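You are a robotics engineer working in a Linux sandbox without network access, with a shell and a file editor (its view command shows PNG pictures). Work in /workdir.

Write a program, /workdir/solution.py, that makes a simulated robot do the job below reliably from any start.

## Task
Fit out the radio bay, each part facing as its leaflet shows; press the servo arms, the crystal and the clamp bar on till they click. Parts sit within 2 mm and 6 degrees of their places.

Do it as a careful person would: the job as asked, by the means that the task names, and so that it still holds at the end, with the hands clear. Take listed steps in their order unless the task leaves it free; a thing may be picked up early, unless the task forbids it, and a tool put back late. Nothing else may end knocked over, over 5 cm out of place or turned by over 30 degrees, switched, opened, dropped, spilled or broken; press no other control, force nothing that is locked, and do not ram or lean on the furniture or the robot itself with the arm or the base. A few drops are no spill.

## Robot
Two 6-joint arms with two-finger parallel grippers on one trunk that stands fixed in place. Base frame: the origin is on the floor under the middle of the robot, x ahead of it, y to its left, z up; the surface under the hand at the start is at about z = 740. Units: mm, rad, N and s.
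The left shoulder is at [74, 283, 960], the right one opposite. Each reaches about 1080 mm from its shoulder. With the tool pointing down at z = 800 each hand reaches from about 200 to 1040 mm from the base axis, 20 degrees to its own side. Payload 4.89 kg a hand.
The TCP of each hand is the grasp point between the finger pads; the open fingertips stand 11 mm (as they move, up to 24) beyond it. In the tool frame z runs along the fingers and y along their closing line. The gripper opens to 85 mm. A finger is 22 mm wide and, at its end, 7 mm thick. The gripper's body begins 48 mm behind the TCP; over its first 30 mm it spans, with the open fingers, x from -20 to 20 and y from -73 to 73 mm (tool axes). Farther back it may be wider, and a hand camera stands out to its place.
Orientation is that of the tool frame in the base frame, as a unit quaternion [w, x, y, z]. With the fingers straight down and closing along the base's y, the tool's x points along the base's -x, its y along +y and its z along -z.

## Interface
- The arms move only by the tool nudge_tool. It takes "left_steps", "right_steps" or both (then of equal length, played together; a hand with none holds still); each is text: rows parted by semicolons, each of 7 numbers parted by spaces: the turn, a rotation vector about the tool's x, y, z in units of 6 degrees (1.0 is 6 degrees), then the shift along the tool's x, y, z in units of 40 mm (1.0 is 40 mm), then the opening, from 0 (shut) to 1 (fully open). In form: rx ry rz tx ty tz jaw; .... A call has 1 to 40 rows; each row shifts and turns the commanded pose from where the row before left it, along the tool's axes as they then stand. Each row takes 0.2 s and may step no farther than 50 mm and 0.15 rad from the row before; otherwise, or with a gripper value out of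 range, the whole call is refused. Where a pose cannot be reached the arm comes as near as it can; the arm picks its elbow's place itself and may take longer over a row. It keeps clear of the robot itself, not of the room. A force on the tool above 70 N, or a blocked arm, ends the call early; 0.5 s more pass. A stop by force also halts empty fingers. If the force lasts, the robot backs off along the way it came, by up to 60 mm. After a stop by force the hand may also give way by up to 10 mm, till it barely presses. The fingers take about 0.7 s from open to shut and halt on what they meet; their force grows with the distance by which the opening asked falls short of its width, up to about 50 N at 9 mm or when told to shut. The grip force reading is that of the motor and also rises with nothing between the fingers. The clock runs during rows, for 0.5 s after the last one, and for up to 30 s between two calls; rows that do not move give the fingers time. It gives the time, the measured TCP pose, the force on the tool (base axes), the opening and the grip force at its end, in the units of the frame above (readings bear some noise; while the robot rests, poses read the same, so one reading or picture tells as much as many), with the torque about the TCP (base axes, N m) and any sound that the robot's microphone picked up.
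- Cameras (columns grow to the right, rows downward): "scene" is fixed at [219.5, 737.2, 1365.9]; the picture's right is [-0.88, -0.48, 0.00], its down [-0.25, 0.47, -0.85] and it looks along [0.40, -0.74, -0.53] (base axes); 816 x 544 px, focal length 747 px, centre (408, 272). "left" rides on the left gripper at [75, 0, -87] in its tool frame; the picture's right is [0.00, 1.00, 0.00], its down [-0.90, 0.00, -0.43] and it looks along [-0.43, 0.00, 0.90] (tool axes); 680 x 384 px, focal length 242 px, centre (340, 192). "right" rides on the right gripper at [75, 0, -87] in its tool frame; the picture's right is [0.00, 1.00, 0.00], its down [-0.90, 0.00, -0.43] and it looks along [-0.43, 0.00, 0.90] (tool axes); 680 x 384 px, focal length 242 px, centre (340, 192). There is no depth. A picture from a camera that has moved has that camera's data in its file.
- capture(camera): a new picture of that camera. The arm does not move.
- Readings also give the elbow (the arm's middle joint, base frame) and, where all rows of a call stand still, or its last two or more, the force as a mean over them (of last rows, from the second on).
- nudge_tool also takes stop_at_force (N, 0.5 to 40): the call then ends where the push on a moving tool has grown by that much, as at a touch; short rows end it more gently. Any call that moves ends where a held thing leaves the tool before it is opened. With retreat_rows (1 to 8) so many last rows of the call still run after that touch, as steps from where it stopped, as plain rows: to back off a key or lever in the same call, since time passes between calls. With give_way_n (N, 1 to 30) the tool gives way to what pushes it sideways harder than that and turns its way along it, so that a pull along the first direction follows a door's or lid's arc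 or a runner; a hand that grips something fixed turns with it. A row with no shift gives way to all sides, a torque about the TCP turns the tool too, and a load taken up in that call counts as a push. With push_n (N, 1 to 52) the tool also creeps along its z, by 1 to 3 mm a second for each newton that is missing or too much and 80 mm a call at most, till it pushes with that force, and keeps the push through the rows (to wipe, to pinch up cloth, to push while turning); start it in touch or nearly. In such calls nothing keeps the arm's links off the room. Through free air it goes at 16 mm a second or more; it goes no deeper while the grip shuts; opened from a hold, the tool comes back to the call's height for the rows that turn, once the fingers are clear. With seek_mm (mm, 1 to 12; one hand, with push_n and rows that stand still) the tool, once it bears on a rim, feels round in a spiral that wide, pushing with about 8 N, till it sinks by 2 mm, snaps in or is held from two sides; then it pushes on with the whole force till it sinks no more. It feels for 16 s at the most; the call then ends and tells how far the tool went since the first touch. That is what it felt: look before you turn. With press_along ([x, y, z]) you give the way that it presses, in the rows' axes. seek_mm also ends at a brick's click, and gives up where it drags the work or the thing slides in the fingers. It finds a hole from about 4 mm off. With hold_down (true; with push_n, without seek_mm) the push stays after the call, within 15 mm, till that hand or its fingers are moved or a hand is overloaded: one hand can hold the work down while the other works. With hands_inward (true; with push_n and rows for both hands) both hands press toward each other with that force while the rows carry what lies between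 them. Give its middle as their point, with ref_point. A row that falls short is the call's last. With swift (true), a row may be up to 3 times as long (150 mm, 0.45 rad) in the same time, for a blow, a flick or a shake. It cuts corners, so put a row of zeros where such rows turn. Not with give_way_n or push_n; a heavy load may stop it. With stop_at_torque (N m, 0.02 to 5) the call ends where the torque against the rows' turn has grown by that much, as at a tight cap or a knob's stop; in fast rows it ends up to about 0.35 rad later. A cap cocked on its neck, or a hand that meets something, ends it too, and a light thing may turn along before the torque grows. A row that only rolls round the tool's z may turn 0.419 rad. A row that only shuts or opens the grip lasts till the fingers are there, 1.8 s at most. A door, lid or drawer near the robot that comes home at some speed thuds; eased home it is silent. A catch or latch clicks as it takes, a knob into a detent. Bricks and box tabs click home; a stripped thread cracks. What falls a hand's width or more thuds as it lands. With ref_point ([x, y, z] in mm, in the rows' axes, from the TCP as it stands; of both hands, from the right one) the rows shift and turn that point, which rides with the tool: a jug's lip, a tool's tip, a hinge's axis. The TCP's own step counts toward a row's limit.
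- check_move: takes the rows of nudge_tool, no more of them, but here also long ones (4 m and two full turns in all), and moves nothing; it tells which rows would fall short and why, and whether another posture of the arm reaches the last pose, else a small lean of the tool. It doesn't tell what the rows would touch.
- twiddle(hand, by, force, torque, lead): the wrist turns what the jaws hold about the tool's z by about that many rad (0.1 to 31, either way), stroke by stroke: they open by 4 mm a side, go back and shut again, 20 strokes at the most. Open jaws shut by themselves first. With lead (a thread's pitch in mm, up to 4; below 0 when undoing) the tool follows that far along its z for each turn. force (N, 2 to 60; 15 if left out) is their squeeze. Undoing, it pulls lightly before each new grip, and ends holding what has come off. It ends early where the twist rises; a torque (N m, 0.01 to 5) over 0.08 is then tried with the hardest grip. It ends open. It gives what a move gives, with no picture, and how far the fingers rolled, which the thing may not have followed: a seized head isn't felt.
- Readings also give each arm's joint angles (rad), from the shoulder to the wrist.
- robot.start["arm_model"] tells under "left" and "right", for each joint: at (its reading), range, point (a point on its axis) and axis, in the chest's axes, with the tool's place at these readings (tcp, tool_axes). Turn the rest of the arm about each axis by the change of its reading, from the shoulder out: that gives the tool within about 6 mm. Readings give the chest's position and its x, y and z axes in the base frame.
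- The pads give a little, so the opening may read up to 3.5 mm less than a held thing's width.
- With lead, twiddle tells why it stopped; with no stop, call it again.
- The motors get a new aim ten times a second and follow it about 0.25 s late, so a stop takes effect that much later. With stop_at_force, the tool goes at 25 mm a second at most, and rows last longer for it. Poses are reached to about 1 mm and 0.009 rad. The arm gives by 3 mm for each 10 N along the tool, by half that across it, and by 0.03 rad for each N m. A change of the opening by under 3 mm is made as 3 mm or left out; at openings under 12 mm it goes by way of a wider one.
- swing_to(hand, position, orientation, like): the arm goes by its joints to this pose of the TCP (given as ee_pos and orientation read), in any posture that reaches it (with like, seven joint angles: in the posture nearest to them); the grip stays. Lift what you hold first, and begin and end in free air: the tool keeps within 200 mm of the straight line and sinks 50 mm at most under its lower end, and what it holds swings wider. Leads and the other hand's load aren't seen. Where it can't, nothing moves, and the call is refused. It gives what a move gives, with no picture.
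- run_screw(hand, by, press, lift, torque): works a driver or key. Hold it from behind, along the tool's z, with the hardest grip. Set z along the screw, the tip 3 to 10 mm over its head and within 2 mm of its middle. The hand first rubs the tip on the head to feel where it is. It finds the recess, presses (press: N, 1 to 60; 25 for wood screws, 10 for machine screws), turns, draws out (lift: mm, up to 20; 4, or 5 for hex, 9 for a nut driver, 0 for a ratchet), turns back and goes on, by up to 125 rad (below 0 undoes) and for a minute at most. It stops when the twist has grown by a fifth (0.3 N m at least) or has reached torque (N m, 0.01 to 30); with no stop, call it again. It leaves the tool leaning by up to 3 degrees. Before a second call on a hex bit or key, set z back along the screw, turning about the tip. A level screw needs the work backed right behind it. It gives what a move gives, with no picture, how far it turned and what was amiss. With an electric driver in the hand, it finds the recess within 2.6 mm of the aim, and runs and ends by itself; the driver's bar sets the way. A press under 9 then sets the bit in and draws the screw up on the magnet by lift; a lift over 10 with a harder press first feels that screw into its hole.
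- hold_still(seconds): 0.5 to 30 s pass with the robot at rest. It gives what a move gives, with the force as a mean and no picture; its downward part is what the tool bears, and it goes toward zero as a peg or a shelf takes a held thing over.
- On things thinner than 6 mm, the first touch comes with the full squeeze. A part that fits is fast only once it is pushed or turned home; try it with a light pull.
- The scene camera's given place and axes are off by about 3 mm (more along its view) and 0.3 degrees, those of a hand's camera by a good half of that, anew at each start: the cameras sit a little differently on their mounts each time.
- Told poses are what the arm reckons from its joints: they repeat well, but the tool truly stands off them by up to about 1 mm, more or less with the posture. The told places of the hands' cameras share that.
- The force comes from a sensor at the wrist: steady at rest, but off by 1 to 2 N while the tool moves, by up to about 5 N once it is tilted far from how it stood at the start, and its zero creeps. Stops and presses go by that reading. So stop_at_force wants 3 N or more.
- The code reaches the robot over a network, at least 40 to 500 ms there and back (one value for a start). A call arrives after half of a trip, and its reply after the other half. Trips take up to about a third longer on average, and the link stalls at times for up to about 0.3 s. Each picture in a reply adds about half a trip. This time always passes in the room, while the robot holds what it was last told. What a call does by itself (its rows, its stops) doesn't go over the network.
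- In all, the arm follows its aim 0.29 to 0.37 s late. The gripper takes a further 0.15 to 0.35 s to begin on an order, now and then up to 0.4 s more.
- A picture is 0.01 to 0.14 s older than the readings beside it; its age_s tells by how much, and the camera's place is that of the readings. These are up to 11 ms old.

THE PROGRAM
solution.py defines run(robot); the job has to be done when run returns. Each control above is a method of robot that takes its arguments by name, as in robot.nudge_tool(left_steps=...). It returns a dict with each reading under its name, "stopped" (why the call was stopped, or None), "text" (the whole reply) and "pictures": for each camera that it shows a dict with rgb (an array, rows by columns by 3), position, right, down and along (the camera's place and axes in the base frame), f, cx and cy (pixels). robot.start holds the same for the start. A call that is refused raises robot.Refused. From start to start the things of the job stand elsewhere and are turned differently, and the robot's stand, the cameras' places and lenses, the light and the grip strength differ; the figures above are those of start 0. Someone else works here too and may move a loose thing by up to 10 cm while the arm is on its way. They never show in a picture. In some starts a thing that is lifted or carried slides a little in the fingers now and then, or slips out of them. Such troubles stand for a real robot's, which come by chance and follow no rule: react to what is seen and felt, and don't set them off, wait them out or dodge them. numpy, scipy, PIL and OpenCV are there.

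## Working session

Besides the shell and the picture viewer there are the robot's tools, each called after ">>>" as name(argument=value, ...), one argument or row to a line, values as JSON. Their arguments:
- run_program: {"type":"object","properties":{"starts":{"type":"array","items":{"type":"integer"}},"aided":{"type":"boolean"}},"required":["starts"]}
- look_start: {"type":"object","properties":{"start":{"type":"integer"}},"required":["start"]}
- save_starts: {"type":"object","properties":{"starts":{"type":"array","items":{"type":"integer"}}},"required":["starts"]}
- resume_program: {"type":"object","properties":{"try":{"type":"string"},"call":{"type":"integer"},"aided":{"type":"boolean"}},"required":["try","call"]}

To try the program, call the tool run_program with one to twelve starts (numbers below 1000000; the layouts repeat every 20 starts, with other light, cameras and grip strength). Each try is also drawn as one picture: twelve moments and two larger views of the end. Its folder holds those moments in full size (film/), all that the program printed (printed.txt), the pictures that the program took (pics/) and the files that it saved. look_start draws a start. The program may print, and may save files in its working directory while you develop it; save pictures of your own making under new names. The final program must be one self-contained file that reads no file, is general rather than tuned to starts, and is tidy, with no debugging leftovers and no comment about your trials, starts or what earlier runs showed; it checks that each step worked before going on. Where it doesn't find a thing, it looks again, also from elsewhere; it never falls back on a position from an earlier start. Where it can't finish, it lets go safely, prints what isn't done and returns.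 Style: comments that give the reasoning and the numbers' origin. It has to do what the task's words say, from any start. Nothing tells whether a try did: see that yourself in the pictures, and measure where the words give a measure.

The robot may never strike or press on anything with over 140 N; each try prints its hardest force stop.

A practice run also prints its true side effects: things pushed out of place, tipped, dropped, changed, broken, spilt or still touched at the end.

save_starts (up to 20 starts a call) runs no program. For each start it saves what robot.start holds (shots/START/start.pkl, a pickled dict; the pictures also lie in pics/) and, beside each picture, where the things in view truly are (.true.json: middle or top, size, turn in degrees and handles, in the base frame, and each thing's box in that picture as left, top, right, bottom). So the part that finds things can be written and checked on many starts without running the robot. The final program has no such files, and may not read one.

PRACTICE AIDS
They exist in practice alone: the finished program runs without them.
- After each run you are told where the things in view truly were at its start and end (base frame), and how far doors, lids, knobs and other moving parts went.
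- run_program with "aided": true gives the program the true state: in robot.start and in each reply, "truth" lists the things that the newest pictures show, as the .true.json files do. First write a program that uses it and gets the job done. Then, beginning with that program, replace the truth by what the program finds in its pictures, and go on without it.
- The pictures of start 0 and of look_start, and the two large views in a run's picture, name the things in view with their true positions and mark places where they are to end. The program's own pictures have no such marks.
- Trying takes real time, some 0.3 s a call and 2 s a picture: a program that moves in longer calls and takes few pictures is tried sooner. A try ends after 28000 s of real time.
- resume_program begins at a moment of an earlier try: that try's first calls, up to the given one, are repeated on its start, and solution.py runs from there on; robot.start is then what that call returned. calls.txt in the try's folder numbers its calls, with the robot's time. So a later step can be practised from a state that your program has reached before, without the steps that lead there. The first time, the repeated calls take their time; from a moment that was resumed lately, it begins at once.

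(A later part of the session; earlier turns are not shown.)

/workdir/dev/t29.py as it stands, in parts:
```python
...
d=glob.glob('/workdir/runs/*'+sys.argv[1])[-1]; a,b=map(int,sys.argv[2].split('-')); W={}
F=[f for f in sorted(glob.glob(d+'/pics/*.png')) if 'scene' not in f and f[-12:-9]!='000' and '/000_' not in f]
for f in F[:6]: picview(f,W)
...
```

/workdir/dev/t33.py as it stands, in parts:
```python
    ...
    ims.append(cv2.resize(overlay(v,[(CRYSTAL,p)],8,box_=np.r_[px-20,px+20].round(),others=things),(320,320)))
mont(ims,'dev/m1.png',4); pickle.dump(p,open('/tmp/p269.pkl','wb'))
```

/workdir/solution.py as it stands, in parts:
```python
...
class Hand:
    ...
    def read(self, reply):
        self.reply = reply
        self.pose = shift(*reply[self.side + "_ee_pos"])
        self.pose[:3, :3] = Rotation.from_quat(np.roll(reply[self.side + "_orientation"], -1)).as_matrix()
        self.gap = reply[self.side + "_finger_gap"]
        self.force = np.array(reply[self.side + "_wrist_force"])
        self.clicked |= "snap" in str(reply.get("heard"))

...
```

>>> run_program(
  starts=[20500,21721,23043,24365,25686,26908,28229,29552,30874,32195,33517,34839],
)

```text
start 20500: the program ran to its end; ended at 534 s after 262 calls; force stops 0; side effects: none; picture: runs/031_start20500/film.png
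truly, at the start (base frame, mm): radio bay middle [734.0, 41.0, 781.0], turned -94.0 degrees; standard servo middle [649.0, 327.0, 762.0], turned 139.0 degrees; standard servo middle [723.0, 224.0, 762.0], turned 127.0 degrees; standard servo middle [734.0, 358.0, 762.0], turned 69.0 degrees; radio receiver middle [768.0, -197.0, 750.0], turned 164.0 degrees; receiver pack middle [594.0, -80.0, 754.0], turned 112.0 degrees; servo arm middle [525.0, 161.0, 765.0], turned -75.0 degrees; servo arm middle [535.0, 127.0, 765.0], turned -75.0 degrees; servo arm middle [544.0, 93.0, 765.0], turned -75.0 degrees; receiver crystal middle [613.0, 234.0, 743.0], turned 99.0 degrees; clamp bar middle [569.0, 1.0, 762.0], turned -75.0 degrees; green scrap tray middle [650.0, -310.0, 757.0], turned -90.0 degrees; spinner cone middle [690.0, -540.0, 894.0], turned -90.0 degrees; small parts board middle [547.0, 81.0, 752.0], turned -75.0 degrees; broken propeller middle [690.0, -533.0, 859.0], turned -90.0 degrees; drive plate middle [690.0, -540.0, 850.0], turned -90.0 degrees
truly, at the end (base frame, mm): radio bay middle [734.0, 41.0, 781.0], turned -94.0 degrees; standard servo middle [728.0, -61.0, 779.0], turned -94.0 degrees; standard servo middle [731.0, -16.0, 779.0], turned 86.0 degrees; standard servo middle [733.0, 29.0, 779.0], turned -94.0 degrees; radio receiver middle [737.0, 79.0, 792.0], turned -94.0 degrees; receiver pack middle [740.0, 138.0, 796.0], turned 86.0 degrees; servo arm middle [743.0, 28.0, 802.0], turned -92.0 degrees; servo arm middle [721.0, -15.0, 802.0], turned -94.0 degrees; servo arm middle [738.0, -61.0, 802.0], turned -94.0 degrees; receiver crystal middle [725.0, 80.0, 805.0], turned 85.0 degrees; clamp bar middle [740.0, 138.0, 816.0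], turned -93.0 degrees; spinner cone middle [690.0, -540.0, 894.0], turned -90.0 degrees; broken propeller middle [690.0, -533.0, 859.0], turned -90.0 degrees; drive plate middle [690.0, -540.0, 850.0], turned -90.0 degrees; motor test stand middle [690.0, -540.0, 818.0], turned -90.0 degrees; green scrap tray middle [650.0, -310.0, 757.0], turned -90.0 degrees
The radio bay is fitted out.

start 21721: the program ran to its end; ended at 467 s after 257 calls; force stops 0; side effects: none; picture: runs/031_start21721/film.png
truly, at the start (base frame, mm): radio bay middle [666.0, -92.0, 781.0], turned -87.0 degrees; standard servo middle [375.0, -96.0, 762.0], turned -78.0 degrees; standard servo middle [389.0, 175.0, 762.0], turned -116.0 degrees; standard servo middle [470.0, 117.0, 762.0], turned 34.0 degrees; radio receiver middle [380.0, -162.0, 750.0], turned -47.0 degrees; receiver pack middle [532.0, -216.0, 754.0], turned 118.0 degrees; servo arm middle [520.0, 21.0, 765.0], turned -94.0 degrees; servo arm middle [517.0, -14.0, 765.0], turned -94.0 degrees; servo arm middle [515.0, -48.0, 765.0], turned -94.0 degrees; receiver crystal middle [606.0, 111.0, 743.0], turned 11.0 degrees; clamp bar middle [509.0, -143.0, 762.0], turned -94.0 degrees; green scrap tray middle [600.0, -460.0, 757.0], turned -90.0 degrees; small parts board middle [514.0, -61.0, 752.0], turned -94.0 degrees; leaflet middle [866.0, -22.0, 873.0], turned -94.0 degrees
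truly, at the end (base frame, mm): radio bay middle [666.0, -92.0, 781.0], turned -87.0 degrees; standard servo middle [672.0, -194.0, 779.0], turned -87.0 degrees; standard servo middle [667.0, -104.0, 779.0], turned -87.0 degrees; standard servo middle [669.0, -149.0, 779.0], turned 93.0 degrees; radio receiver middle [664.0, -54.0, 792.0], turned -87.0 degrees; receiver pack middle [661.0, 5.0, 796.0], turned 94.0 degrees; servo arm middle [677.0, -104.0, 802.0], turned -86.0 degrees; servo arm middle [659.0, -149.0, 802.0], turned -89.0 degrees; servo arm middle [682.0, -193.0, 802.0], turned -85.0 degrees; receiver crystal middle [652.0, -55.0, 805.0], turned 93.0 degrees; clamp bar middle [660.0, 5.0, 816.0], turned -87.0 degrees; green scrap tray middle [600.0, -460.0, 757.0], turned -90.0 degrees; spinner cone middle [640.0, -690.0, 894.0], turned -90.0 degrees; broken propeller middle [640.0, -683.0, 859.0], turned -90.0 degrees; folded blue t-shirt middle [570.0, 643.0, 771.0], turned -89.0 degrees; drive plate middle [640.0, -690.0, 850.0], turned -90.0 degrees
The radio bay is fitted out.

start 23043: the program ran to its end; ended at 524 s after 274 calls; force stops 0; side effects: none; picture: runs/031_start23043/film.png
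truly, at the start (base frame, mm): radio bay middle [657.0, 22.0, 781.0], turned -88.0 degrees; standard servo middle [432.0, 176.0, 762.0], turned 133.0 degrees; standard servo middle [544.0, 213.0, 762.0], turned -133.0 degrees; standard servo middle [675.0, 294.0, 762.0], turned 88.0 degrees; radio receiver middle [654.0, -179.0, 750.0], turned 51.0 degrees; receiver pack middle [383.0, -66.0, 754.0], turned -160.0 degrees; servo arm middle [526.0, 111.0, 765.0], turned -89.0 degrees; servo arm middle [527.0, 76.0, 765.0], turned -89.0 degrees; servo arm middle [527.0, 41.0, 765.0], turned -89.0 degrees; receiver crystal middle [783.0, -217.0, 743.0], turned 135.0 degrees; clamp bar middle [528.0, -54.0, 762.0], turned -89.0 degrees; green scrap tray middle [600.0, -360.0, 757.0], turned -90.0 degrees; small parts board middle [527.0, 29.0, 752.0], turned -89.0 degrees; leaflet middle [881.0, 63.0, 873.0], turned -91.0 degrees; spinner cone middle [640.0, -590.0, 894.0], turned -90.0 degrees; folded blue t-shirt middle [570.0, 743.0, 771.0], turned -89.0 degrees
truly, at the end (base frame, mm): radio bay middle [657.0, 22.0, 781.0], turned -88.0 degrees; standard servo middle [659.0, -35.0, 779.0], turned 92.0 degrees; standard servo middle [658.0, 10.0, 779.0], turned -88.0 degrees; standard servo middle [661.0, -80.0, 779.0], turned -88.0 degrees; radio receiver middle [656.0, 60.0, 792.0], turned -88.0 degrees; receiver pack middle [655.0, 118.0, 796.0], turned -88.0 degrees; servo arm middle [668.0, 10.0, 802.0], turned -88.0 degrees; servo arm middle [649.0, -36.0, 802.0], turned -88.0 degrees; servo arm middle [671.0, -80.0, 802.0], turned -88.0 degrees; receiver crystal middle [644.0, 60.0, 805.0], turned 92.0 degrees; clamp bar middle [654.0, 119.0, 816.0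], turned -88.0 degrees; broken propeller middle [640.0, -583.0, 859.0], turned -90.0 degrees; green scrap tray middle [600.0, -360.0, 757.0], turned -90.0 degrees; motor test stand middle [640.0, -590.0, 818.0], turned -90.0 degrees; folded blue t-shirt middle [570.0, 743.0, 771.0], turned -89.0 degrees
The radio bay is fitted out.

start 24365: the program ran to its end; ended at 600 s after 277 calls; force stops 0; side effects: none; picture: runs/031_start24365/film.png
truly, at the start (base frame, mm): radio bay middle [702.0, 72.0, 781.0], turned -88.0 degrees; standard servo middle [771.0, 259.0, 762.0], turned -162.0 degrees; standard servo middle [573.0, 233.0, 762.0], turned -178.0 degrees; standard servo middle [649.0, 299.0, 762.0], turned -91.0 degrees; radio receiver middle [611.0, -187.0, 750.0], turned -10.0 degrees; receiver pack middle [623.0, -118.0, 754.0], turned 144.0 degrees; servo arm middle [553.0, 125.0, 765.0], turned -99.0 degrees; servo arm middle [547.0, 90.0, 765.0], turned -99.0 degrees; servo arm middle [542.0, 55.0, 765.0], turned -99.0 degrees; receiver crystal middle [778.0, -112.0, 743.0], turned 83.0 degrees; clamp bar middle [526.0, -38.0, 762.0], turned -99.0 degrees; green scrap tray middle [650.0, -310.0, 757.0], turned -90.0 degrees; small parts board middle [539.0, 43.0, 752.0], turned -99.0 degrees; leaflet middle [929.0, -3.0, 873.0], turned -90.0 degrees; spinner cone middle [690.0, -540.0, 894.0], turned -90.0 degrees; broken propeller middle [690.0, -533.0, 859.0], turned -90.0 degrees
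truly, at the end (base frame, mm): radio bay middle [702.0, 72.0, 781.0], turned -88.0 degrees; standard servo middle [703.0, 60.0, 779.0], turned -88.0 degrees; standard servo middle [705.0, 15.0, 779.0], turned 92.0 degrees; standard servo middle [706.0, -29.0, 779.0], turned -88.0 degrees; radio receiver middle [702.0, 110.0, 792.0], turned -88.0 degrees; receiver pack middle [700.0, 169.0, 796.0], turned 92.0 degrees; servo arm middle [713.0, 61.0, 802.0], turned -88.0 degrees; servo arm middle [695.0, 15.0, 802.0], turned -89.0 degrees; servo arm middle [716.0, -29.0, 802.0], turned -86.0 degrees; receiver crystal middle [690.0, 109.0, 805.0], turned 92.0 degrees; clamp bar middle [699.0, 169.0, 816.0], turned -88.0 degrees; broken propeller middle [690.0, -533.0, 859.0], turned -90.0 degrees; motor test stand middle [690.0, -540.0, 818.0], turned -90.0 degrees; green scrap tray middle [650.0, -310.0, 757.0], turned -90.0 degrees
The radio bay is fitted out.

start 25686: the program ran to its end; ended at 460 s after 255 calls; force stops 0; side effects: none; picture: runs/031_start25686/film.png
truly, at the start (base frame, mm): radio bay middle [731.0, 123.0, 781.0], turned -78.0 degrees; standard servo middle [557.0, 24.0, 762.0], turned -96.0 degrees; standard servo middle [662.0, 316.0, 762.0], turned -65.0 degrees; standard servo middle [529.0, 375.0, 762.0], turned -114.0 degrees; radio receiver middle [672.0, -120.0, 750.0], turned -35.0 degrees; receiver pack middle [433.0, 11.0, 754.0], turned -41.0 degrees; servo arm middle [567.0, 241.0, 765.0], turned -87.0 degrees; servo arm middle [568.0, 206.0, 765.0], turned -87.0 degrees; servo arm middle [570.0, 172.0, 765.0], turned -87.0 degrees; receiver crystal middle [645.0, 456.0, 743.0], turned -14.0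 degrees; clamp bar middle [574.0, 77.0, 762.0], turned -87.0 degrees; green scrap tray middle [650.0, -260.0, 757.0], turned -90.0 degrees; spinner cone middle [690.0, -490.0, 894.0], turned -90.0 degrees; broken propeller middle [690.0, -483.0, 859.0], turned -90.0 degrees; drive plate middle [690.0, -490.0, 850.0], turned -90.0 degrees; small parts board middle [570.0, 159.0, 752.0], turned -87.0 degrees
truly, at the end (base frame, mm): radio bay middle [731.0, 123.0, 781.0], turned -78.0 degrees; standard servo middle [753.0, 23.0, 779.0], turned -78.0 degrees; standard servo middle [743.0, 67.0, 779.0], turned 102.0 degrees; standard servo middle [733.0, 111.0, 779.0], turned -78.0 degrees; radio receiver middle [723.0, 160.0, 792.0], turned -78.0 degrees; receiver pack middle [711.0, 217.0, 796.0], turned -77.0 degrees; servo arm middle [743.0, 113.0, 802.0], turned -78.0 degrees; servo arm middle [733.0, 65.0, 802.0], turned -77.0 degrees; servo arm middle [762.0, 25.0, 802.0], turned -78.0 degrees; receiver crystal middle [712.0, 157.0, 805.0], turned -78.0 degrees; clamp bar middle [710.0, 218.0, 816.0], turned -78.0 degrees; spinner cone middle [690.0, -490.0, 894.0], turned -90.0 degrees; broken propeller middle [690.0, -483.0, 859.0], turned -90.0 degrees; drive plate middle [690.0, -490.0, 850.0], turned -90.0 degrees; motor test stand middle [690.0, -490.0, 818.0], turned -90.0 degrees; green scrap tray middle [650.0, -260.0, 757.0], turned -90.0 degrees
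The radio bay is fitted out.

start 26908: the program ran to its end; ended at 506 s after 275 calls; force stops 0; side effects: none; picture: runs/031_start26908/film.png
truly, at the start (base frame, mm): radio bay middle [715.0, -70.0, 781.0], turned -83.0 degrees; standard servo middle [408.0, -29.0, 762.0], turned -101.0 degrees; standard servo middle [639.0, 265.0, 762.0], turned -94.0 degrees; standard servo middle [738.0, 121.0, 762.0], turned -122.0 degrees; radio receiver middle [743.0, -265.0, 750.0], turned 173.0 degrees; receiver pack middle [783.0, -348.0, 754.0], turned -22.0 degrees; servo arm middle [509.0, -76.0, 765.0], turned -75.0 degrees; servo arm middle [518.0, -110.0, 765.0], turned -75.0 degrees; servo arm middle [528.0, -144.0, 765.0], turned -75.0 degrees; receiver crystal middle [663.0, 100.0, 743.0], turned 115.0 degrees; clamp bar middle [552.0, -235.0, 762.0], turned -75.0 degrees; green scrap tray middle [650.0, -460.0, 757.0], turned -90.0 degrees; small parts board middle [531.0, -156.0, 752.0], turned -75.0 degrees; spinner cone middle [690.0, -690.0, 894.0], turned -90.0 degrees; broken propeller middle [690.0, -683.0, 859.0], turned -90.0 degrees; drive plate middle [690.0, -690.0, 850.0], turned -90.0 degrees
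truly, at the end (base frame, mm): radio bay middle [715.0, -70.0, 781.0], turned -83.0 degrees; standard servo middle [728.0, -170.0, 779.0], turned -83.0 degrees; standard servo middle [716.0, -81.0, 779.0], turned -83.0 degrees; standard servo middle [722.0, -126.0, 779.0], turned 97.0 degrees; radio receiver middle [710.0, -32.0, 792.0], turned -82.0 degrees; receiver pack middle [702.0, 27.0, 796.0], turned -83.0 degrees; servo arm middle [726.0, -80.0, 802.0], turned -82.0 degrees; servo arm middle [712.0, -128.0, 802.0], turned -84.0 degrees; servo arm middle [738.0, -169.0, 802.0], turned -83.0 degrees; receiver crystal middle [698.0, -33.0, 805.0], turned 98.0 degrees; clamp bar middle [702.0, 27.0, 816.0], turned -82.0 degrees; green scrap tray middle [650.0, -460.0, 757.0], turned -90.0 degrees; folded blue t-shirt middle [620.0, 643.0, 771.0], turned -89.0 degrees; broken propeller middle [690.0, -683.0, 859.0], turned -90.0 degrees; drive plate middle [690.0, -690.0, 850.0], turned -90.0 degrees; folded blue t-shirt middle [623.0, 647.0, 750.0], turned -91.0 degrees
The radio bay is fitted out.

start 28229: the program ran to its end; ended at 680 s after 295 calls; force stops 0; side effects: none; picture: runs/031_start28229/film.png
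truly, at the start (base frame, mm): radio bay middle [690.0, 102.0, 781.0], turned -89.0 degrees; standard servo middle [575.0, 474.0, 762.0], turned 8.0 degrees; standard servo middle [420.0, 355.0, 762.0], turned 138.0 degrees; standard servo middle [419.0, 134.0, 762.0], turned -5.0 degrees; radio receiver middle [569.0, 8.0, 750.0], turned 72.0 degrees; receiver pack middle [388.0, -2.0, 754.0], turned 159.0 degrees; servo arm middle [537.0, 271.0, 765.0], turned -96.0 degrees; servo arm middle [534.0, 236.0, 765.0], turned -96.0 degrees; servo arm middle [531.0, 201.0, 765.0], turned -96.0 degrees; receiver crystal middle [586.0, 209.0, 748.0], turned -6.0 degrees; clamp bar middle [521.0, 107.0, 762.0], turned -96.0 degrees; small parts board middle [529.0, 189.0, 752.0], turned -96.0 degrees; green scrap tray middle [600.0, -260.0, 757.0], turned -90.0 degrees; leaflet middle [886.0, 127.0, 873.0], turned -88.0 degrees; folded blue t-shirt middle [570.0, 843.0, 771.0], turned -89.0 degrees; folded blue t-shirt middle [573.0, 847.0, 750.0], turned -91.0 degrees
truly, at the end (base frame, mm): radio bay middle [690.0, 102.0, 781.0], turned -89.0 degrees; standard servo middle [691.0, 46.0, 779.0], turned 91.0 degrees; standard servo middle [690.0, 90.0, 779.0], turned -89.0 degrees; standard servo middle [691.0, 0.0, 779.0], turned -89.0 degrees; radio receiver middle [690.0, 140.0, 792.0], turned -89.0 degrees; receiver pack middle [690.0, 199.0, 796.0], turned 91.0 degrees; servo arm middle [700.0, 90.0, 802.0], turned -90.0 degrees; servo arm middle [681.0, 46.0, 802.0], turned -91.0 degrees; servo arm middle [701.0, 0.0, 802.0], turned -89.0 degrees; receiver crystal middle [678.0, 140.0, 805.0], turned 91.0 degrees; clamp bar middle [689.0, 199.0, 816.0],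 turned -89.0 degrees; spinner cone middle [640.0, -490.0, 894.0], turned -90.0 degrees; broken propeller middle [640.0, -483.0, 859.0], turned -90.0 degrees; drive plate middle [640.0, -490.0, 850.0], turned -90.0 degrees; motor test stand middle [640.0, -490.0, 818.0], turned -90.0 degrees; green scrap tray middle [600.0, -260.0, 757.0], turned -90.0 degrees
Trouble with a crystal: the fingers have missed the crystal.
The radio bay is fitted out.

start 29552: the program ran to its end; ended at 502 s after 254 calls; force stops 0; side effects: none; picture: runs/031_start29552/film.png
truly, at the start (base frame, mm): radio bay middle [647.0, -104.0, 781.0], turned -93.0 degrees; standard servo middle [556.0, 220.0, 762.0], turned 83.0 degrees; standard servo middle [637.0, 231.0, 762.0], turned -100.0 degrees; standard servo middle [571.0, 137.0, 762.0], turned -97.0 degrees; radio receiver middle [440.0, -218.0, 750.0], turned -148.0 degrees; receiver pack middle [501.0, -86.0, 754.0], turned -39.0 degrees; servo arm middle [461.0, 163.0, 765.0], turned -84.0 degrees; servo arm middle [465.0, 128.0, 765.0], turned -84.0 degrees; servo arm middle [469.0, 93.0, 765.0], turned -84.0 degrees; receiver crystal middle [504.0, 138.0, 751.0], turned -101.0 degrees; clamp bar middle [479.0, -1.0, 762.0], turned -84.0 degrees; green scrap tray middle [600.0, -360.0, 757.0], turned -90.0 degrees; spinner cone middle [640.0, -590.0, 894.0], turned -90.0 degrees; broken propeller middle [640.0, -583.0, 859.0], turned -90.0 degrees; drive plate middle [640.0, -590.0, 850.0], turned -90.0 degrees; small parts board middle [470.0, 81.0, 752.0], turned -84.0 degrees
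truly, at the end (base frame, mm): radio bay middle [646.0, -104.0, 781.0], turned -93.0 degrees; standard servo middle [642.0, -206.0, 779.0], turned -93.0 degrees; standard servo middle [646.0, -116.0, 779.0], turned -93.0 degrees; standard servo middle [644.0, -161.0, 779.0], turned 87.0 degrees; radio receiver middle [648.0, -66.0, 792.0], turned -93.0 degrees; receiver pack middle [651.0, -8.0, 796.0], turned -93.0 degrees; servo arm middle [656.0, -117.0, 802.0], turned -92.0 degrees; servo arm middle [634.0, -161.0, 802.0], turned -91.0 degrees; servo arm middle [652.0, -206.0, 802.0], turned -94.0 degrees; receiver crystal middle [636.0, -66.0, 805.0], turned -92.0 degrees; clamp bar middle [651.0, -7.0, 816.0], turned -93.0 degrees; spinner cone middle [640.0, -590.0, 894.0], turned -90.0 degrees; broken propeller middle [640.0, -583.0, 859.0], turned -90.0 degrees; drive plate middle [640.0, -590.0, 850.0], turned -90.0 degrees; green scrap tray middle [600.0, -360.0, 757.0], turned -90.0 degrees; motor test stand middle [640.0, -590.0, 818.0], turned -90.0 degrees
The radio bay is fitted out.

start 30874: the program ran to its end; ended at 569 s after 296 calls; force stops 0; side effects: none; picture: runs/031_start30874/film.png
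truly, at the start (base frame, mm): radio bay middle [692.0, 70.0, 781.0], turned -96.0 degrees; standard servo middle [757.0, 312.0, 762.0], turned -23.0 degrees; standard servo middle [617.0, 260.0, 762.0], turned -8.0 degrees; standard servo middle [657.0, 352.0, 762.0], turned -152.0 degrees; radio receiver middle [495.0, -54.0, 750.0], turned -118.0 degrees; receiver pack middle [660.0, -150.0, 754.0], turned 30.0 degrees; servo arm middle [512.0, 201.0, 765.0], turned -93.0 degrees; servo arm middle [510.0, 166.0, 765.0], turned -93.0 degrees; servo arm middle [509.0, 131.0, 765.0], turned -93.0 degrees; receiver crystal middle [583.0, -77.0, 743.0], turned 20.0 degrees; clamp bar middle [504.0, 36.0, 762.0], turned -93.0 degrees; small parts board middle [508.0, 118.0, 752.0], turned -93.0 degrees; green scrap tray middle [600.0, -310.0, 757.0], turned -90.0 degrees; leaflet middle [885.0, 56.0, 873.0], turned -91.0 degrees
truly, at the end (base frame, mm): radio bay middle [692.0, 70.0, 781.0], turned -96.0 degrees; standard servo middle [681.0, -31.0, 779.0], turned -96.0 degrees; standard servo middle [691.0, 58.0, 779.0], turned -97.0 degrees; standard servo middle [686.0, 14.0, 779.0], turned 84.0 degrees; radio receiver middle [696.0, 108.0, 792.0], turned -96.0 degrees; receiver pack middle [703.0, 166.0, 796.0], turned 83.0 degrees; servo arm middle [701.0, 57.0, 802.0], turned -97.0 degrees; servo arm middle [676.0, 15.0, 802.0], turned -95.0 degrees; servo arm middle [691.0, -32.0, 802.0], turned -96.0 degrees; receiver crystal middle [685.0, 109.0, 805.0], turned 83.0 degrees; clamp bar middle [703.0, 167.0, 816.0], turned -97.0 degrees; spinner cone middle [640.0, -540.0, 894.0], turned -90.0 degrees; broken propeller middle [640.0, -533.0, 859.0],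 turned -90.0 degrees; drive plate middle [640.0, -540.0, 850.0], turned -90.0 degrees; motor test stand middle [640.0, -540.0, 818.0], turned -90.0 degrees; green scrap tray middle [600.0, -310.0, 757.0], turned -90.0 degrees
Trouble with a crystal: the right hand was stopped: stopped in row 23 (right hand): the held thing left the tool; the commanded pose is now the measured one.
The radio bay is fitted out.

start 32195: the program ran to its end; ended at 551 s after 260 calls; force stops 0; side effects: none; picture: runs/031_start32195/film.png
truly, at the start (base frame, mm): radio bay middle [657.0, 48.0, 781.0], turned -91.0 degrees; standard servo middle [574.0, 313.0, 762.0], turned -103.0 degrees; standard servo middle [692.0, 226.0, 762.0], turned 87.0 degrees; standard servo middle [419.0, 289.0, 762.0], turned -62.0 degrees; radio receiver middle [620.0, -222.0, 750.0], turned -53.0 degrees; receiver pack middle [380.0, 58.0, 754.0], turned 161.0 degrees; servo arm middle [509.0, 70.0, 765.0], turned -91.0 degrees; servo arm middle [508.0, 35.0, 765.0], turned -91.0 degrees; servo arm middle [507.0, 0.0, 765.0], turned -91.0 degrees; receiver crystal middle [720.0, -212.0, 743.0], turned -21.0 degrees; clamp bar middle [506.0, -95.0, 762.0], turned -91.0 degrees; green scrap tray middle [600.0, -360.0, 757.0], turned -90.0 degrees; small parts board middle [507.0, -13.0, 752.0], turned -91.0 degrees; leaflet middle [888.0, -111.0, 873.0], turned -89.0 degrees; spinner cone middle [640.0, -590.0, 894.0], turned -90.0 degrees
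truly, at the end (base frame, mm): radio bay middle [657.0, 48.0, 781.0], turned -91.0 degrees; standard servo middle [657.0, 36.0, 779.0], turned -91.0 degrees; standard servo middle [656.0, -9.0, 779.0], turned 89.0 degrees; standard servo middle [655.0, -54.0, 779.0], turned -91.0 degrees; radio receiver middle [659.0, 86.0, 792.0], turned -91.0 degrees; receiver pack middle [660.0, 144.0, 796.0], turned 89.0 degrees; servo arm middle [667.0, 35.0, 802.0], turned -91.0 degrees; servo arm middle [646.0, -9.0, 802.0], turned -91.0 degrees; servo arm middle [665.0, -54.0, 802.0], turned -91.0 degrees; receiver crystal middle [647.0, 86.0, 805.0], turned -91.0 degrees; clamp bar middle [660.0, 145.0, 816.0], turned -92.0 degrees; broken propeller middle [640.0, -583.0, 859.0], turned -90.0 degrees; drive plate middle [640.0, -590.0, 850.0], turned -90.0 degrees; green scrap tray middle [600.0, -360.0, 757.0], turned -90.0 degrees; motor test stand middle [640.0, -590.0, 818.0], turned -90.0 degrees
The radio bay is fitted out.

start 33517: the program ran to its end; ended at 634 s after 280 calls; force stops 0; side effects: none; picture: runs/031_start33517/film.png
truly, at the start (base frame, mm): radio bay middle [729.0, 111.0, 781.0], turned -84.0 degrees; standard servo middle [739.0, 319.0, 762.0], turned 88.0 degrees; standard servo middle [606.0, 220.0, 762.0], turned -22.0 degrees; standard servo middle [489.0, 191.0, 762.0], turned -76.0 degrees; radio receiver middle [663.0, -200.0, 750.0], turned 172.0 degrees; receiver pack middle [782.0, -106.0, 754.0], turned 170.0 degrees; servo arm middle [528.0, 109.0, 765.0], turned -97.0 degrees; servo arm middle [524.0, 74.0, 765.0], turned -97.0 degrees; servo arm middle [520.0, 39.0, 765.0], turned -97.0 degrees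; receiver crystal middle [619.0, 31.0, 743.0], turned 162.0 degrees; clamp bar middle [509.0, -55.0, 762.0], turned -97.0 degrees; green scrap tray middle [650.0, -310.0, 757.0], turned -90.0 degrees; small parts board middle [518.0, 27.0, 752.0], turned -97.0 degrees; spinner cone middle [690.0, -540.0, 894.0], turned -90.0 degrees
truly, at the end (base frame, mm): radio bay middle [729.0, 111.0, 781.0], turned -84.0 degrees; standard servo middle [735.0, 54.0, 779.0], turned 96.0 degrees; standard servo middle [740.0, 9.0, 779.0], turned -84.0 degrees; standard servo middle [730.0, 99.0, 779.0], turned -84.0 degrees; radio receiver middle [725.0, 148.0, 792.0], turned -84.0 degrees; receiver pack middle [718.0, 207.0, 796.0], turned 96.0 degrees; servo arm middle [740.0, 100.0, 802.0], turned -84.0 degrees; servo arm middle [725.0, 53.0, 802.0], turned -83.0 degrees; servo arm middle [750.0, 10.0, 802.0], turned -83.0 degrees; receiver crystal middle [713.0, 147.0, 805.0], turned 97.0 degrees; clamp bar middle [718.0, 207.0, 816.0], turned -84.0 degrees; spinner cone middle [690.0, -540.0, 894.0], turned -90.0 degrees; broken propeller middle [690.0, -533.0, 859.0], turned -90.0 degrees; drive plate middle [690.0, -540.0, 850.0], turned -90.0 degrees; motor test stand middle [690.0, -540.0, 818.0], turned -90.0 degrees; green scrap tray middle [650.0, -310.0, 757.0], turned -90.0 degrees
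The radio bay is fitted out.

start 34839: the program ran to its end; ended at 590 s after 262 calls; force stops 0; side effects: none; picture: runs/031_start34839/film.png
truly, at the start (base frame, mm): radio bay middle [678.0, -94.0, 781.0], turned -95.0 degrees; standard servo middle [745.0, 213.0, 762.0], turned -162.0 degrees; standard servo middle [549.0, 226.0, 762.0], turned -153.0 degrees; standard servo middle [656.0, 148.0, 762.0], turned 157.0 degrees; radio receiver middle [366.0, -193.0, 750.0], turned -102.0 degrees; receiver pack middle [486.0, -248.0, 754.0], turned -73.0 degrees; servo arm middle [506.0, -11.0, 765.0], turned -88.0 degrees; servo arm middle [507.0, -46.0, 765.0], turned -88.0 degrees; servo arm middle [509.0, -81.0, 765.0], turned -88.0 degrees; receiver crystal middle [517.0, 94.0, 743.0], turned -67.0 degrees; clamp bar middle [512.0, -176.0, 762.0], turned -88.0 degrees; green scrap tray middle [600.0, -460.0, 757.0], turned -90.0 degrees; spinner cone middle [640.0, -690.0, 894.0], turned -90.0 degrees; leaflet middle [889.0, -81.0, 873.0], turned -89.0 degrees; broken propeller middle [640.0, -683.0, 859.0], turned -90.0 degrees; drive plate middle [640.0, -690.0, 850.0], turned -90.0 degrees
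truly, at the end (base frame, mm): radio bay middle [677.0, -94.0, 781.0], turned -95.0 degrees; standard servo middle [677.0, -106.0, 779.0], turned -95.0 degrees; standard servo middle [668.0, -195.0, 779.0], turned -95.0 degrees; standard servo middle [672.0, -151.0, 779.0], turned 84.0 degrees; radio receiver middle [682.0, -56.0, 792.0], turned -95.0 degrees; receiver pack middle [687.0, 3.0, 796.0], turned -96.0 degrees; servo arm middle [687.0, -107.0, 802.0], turned -96.0 degrees; servo arm middle [662.0, -150.0, 802.0], turned -96.0 degrees; servo arm middle [678.0, -196.0, 802.0], turned -96.0 degrees; receiver crystal middle [670.0, -55.0, 805.0], turned -95.0 degrees; clamp bar middle [687.0, 3.0, 816.0], turned -95.0 degrees; green scrap tray middle [600.0, -460.0, 757.0], turned -90.0 degrees; spinner cone middle [640.0, -690.0, 894.0], turned -90.0 degrees; broken propeller middle [640.0, -683.0, 859.0], turned -90.0 degrees; drive plate middle [640.0, -690.0, 850.0], turned -90.0 degrees; motor test stand middle [640.0, -690.0, 818.0], turned -90.0 degrees
The radio bay is fitted out.
```

```bash
cd /workdir; python - <<'EOF'
import re, glob, cv2, numpy as np
D="""20500 734 41 -94; 728 -61 -94,731 -16 86,733 29 -94; 737 79 -94; 740 138 86; 743 28 -92,721 -15 -94,738 -61 -94; 725 80 85; 740 138 -93
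21721 666 -92 -87; 672 -194 -87,667 -104 -87,669 -149 93; 664 -54 -87; 661 5 94; 677 -104 -86,659 -149 -89,682 -193 -85; 652 -55 93; 660 5 -87
23043 657 22 -88; 659 -35 92,658 10 -88,661 -80 -88; 656 60 -88; 655 118 -88; 668 10 -88,649 -36 -88,671 -80 -88; 644 60 92; 654 119 -88
24365 702 72 -88; 703 60 -88,705 15 92,706 -29 -88; 702 110 -88; 700 169 92; 713 61 -88,695 15 -89,716 -29 -86; 690 109 92; 699 169 -88
25686 731 123 -78; 753 23 -78,743 67 102,733 111 -78; 723 160 -78; 711 217 -77; 743 113 -78,733 65 -77,762 25 -78; 712 157 -78; 710 218 -78
26908 715 -70 -83; 728 -170 -83,716 -81 -83,722 -126 97; 710 -32 -82; 702 27 -83; 726 -80 -82,712 -128 -84,738 -169 -83; 698 -33 98; 702 27 -82
28229 690 102 -89; 691 46 91,690 90 -89,691 0 -89; 690 140 -89; 690 199 91; 700 90 -90,681 46 -91,701 0 -89; 678 140 91; 689 199 -89
29552 646 -104 -93; 642 -206 -93,646 -116 -93,644 -161 87; 648 -66 -93; 651 -8 -93; 656 -117 -92,634 -161 -91,652 -206 -94; 636 -66 -92; 651 -7 -93
30874 692 70 -96; 681 -31 -96,691 58 -97,686 14 84; 696 108 -96; 703 166 83; 701 57 -97,676 15 -95,691 -32 -96; 685 109 83; 703 167 -97
32195 657 48 -91; 657 36 -91,656 -9 89,655 -54 -91; 659 86 -91; 660 144 89; 667 35 -91,646 -9 -91,665 -54 -91; 647 86 -91; 660 145 -92
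33517 729 111 -84; 735 54 96,740 9 -84,730 99 -84; 725 148 -84; 718 207 96; 740 100 -84,725 53 -83,750 10 -83; 713 147 97; 718 207 -84
34839 677 -94 -95; 677 -106 -95,668 -195 -95,672 -151 84; 682 -56 -95; 687 3 -96; 687 -107 -96,662 -150 -96,678 -196 -96; 670 -55 -95; 687 3 -95"""
s=open('dev/measure.py').read(); exec(s[s.index('S=['):])
ims=[]
for d in sorted(glob.glob('runs/031_*')):
    im=cv2.imread(sorted(glob.glob(d+'/pics/*.png'))[-1])[60:300]; im=cv2.resize(im,None,fx=.66,fy=.66,interpolation=cv2.INTER_AREA)
    cv2.putText(im,d[-5:],(4,14),0,.45,(0,255,0),1); ims.append(im)
cv2.imwrite('dev/m1.png',np.vstack([np.hstack(ims[k:k+3]) for k in range(0,12,3)]))
EOF
echo; cmp solution.py runs/031_start34839/solution.py && echo "final file is the tested one"
```

```text
20500 1.2 mm 2 deg | 21721 0.9 mm 2 deg | 23043 1.7 mm 0 deg | 24365 1.4 mm 2 deg | 25686 0.9 mm 1 deg | 26908 1.4 mm 1 deg | 28229 1.7 mm 2 deg | 29552 1.4 mm 2 deg | 30874 1.0 mm 1 deg | 32195 1.6 mm 1 deg | 33517 1.0 mm 1 deg | 34839 1.7 mm 1 deg | 
final file is the tested one
```

View /workdir/dev/m1.png

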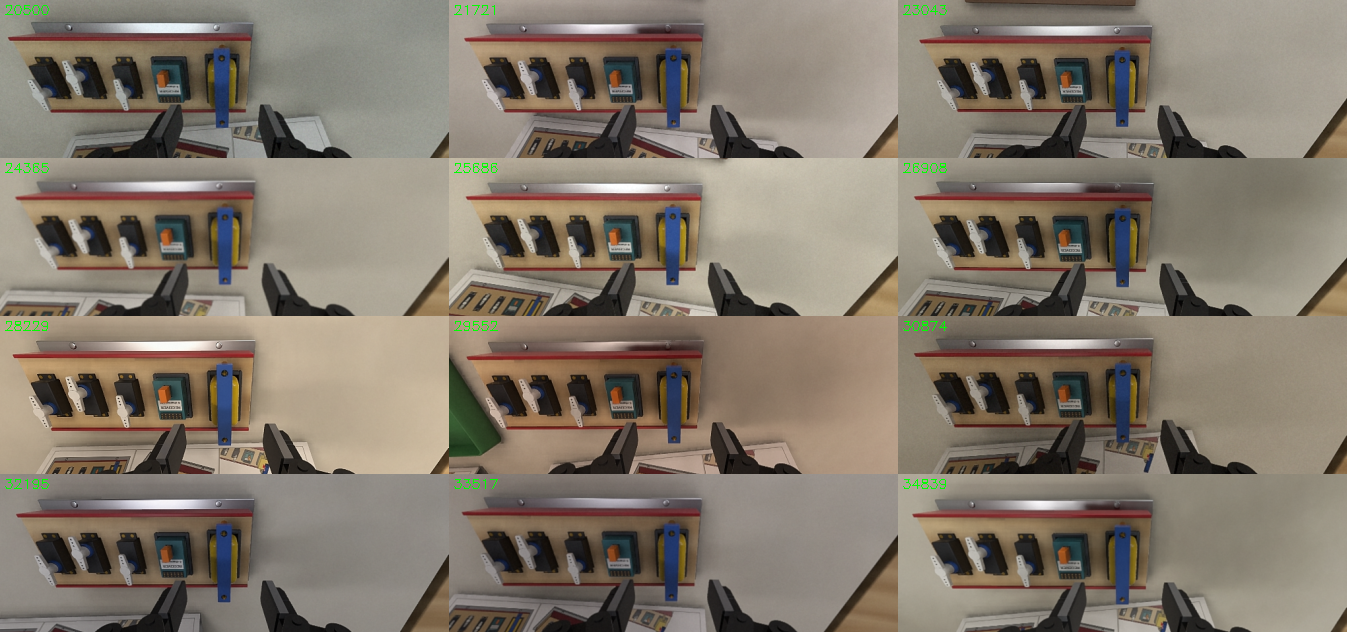

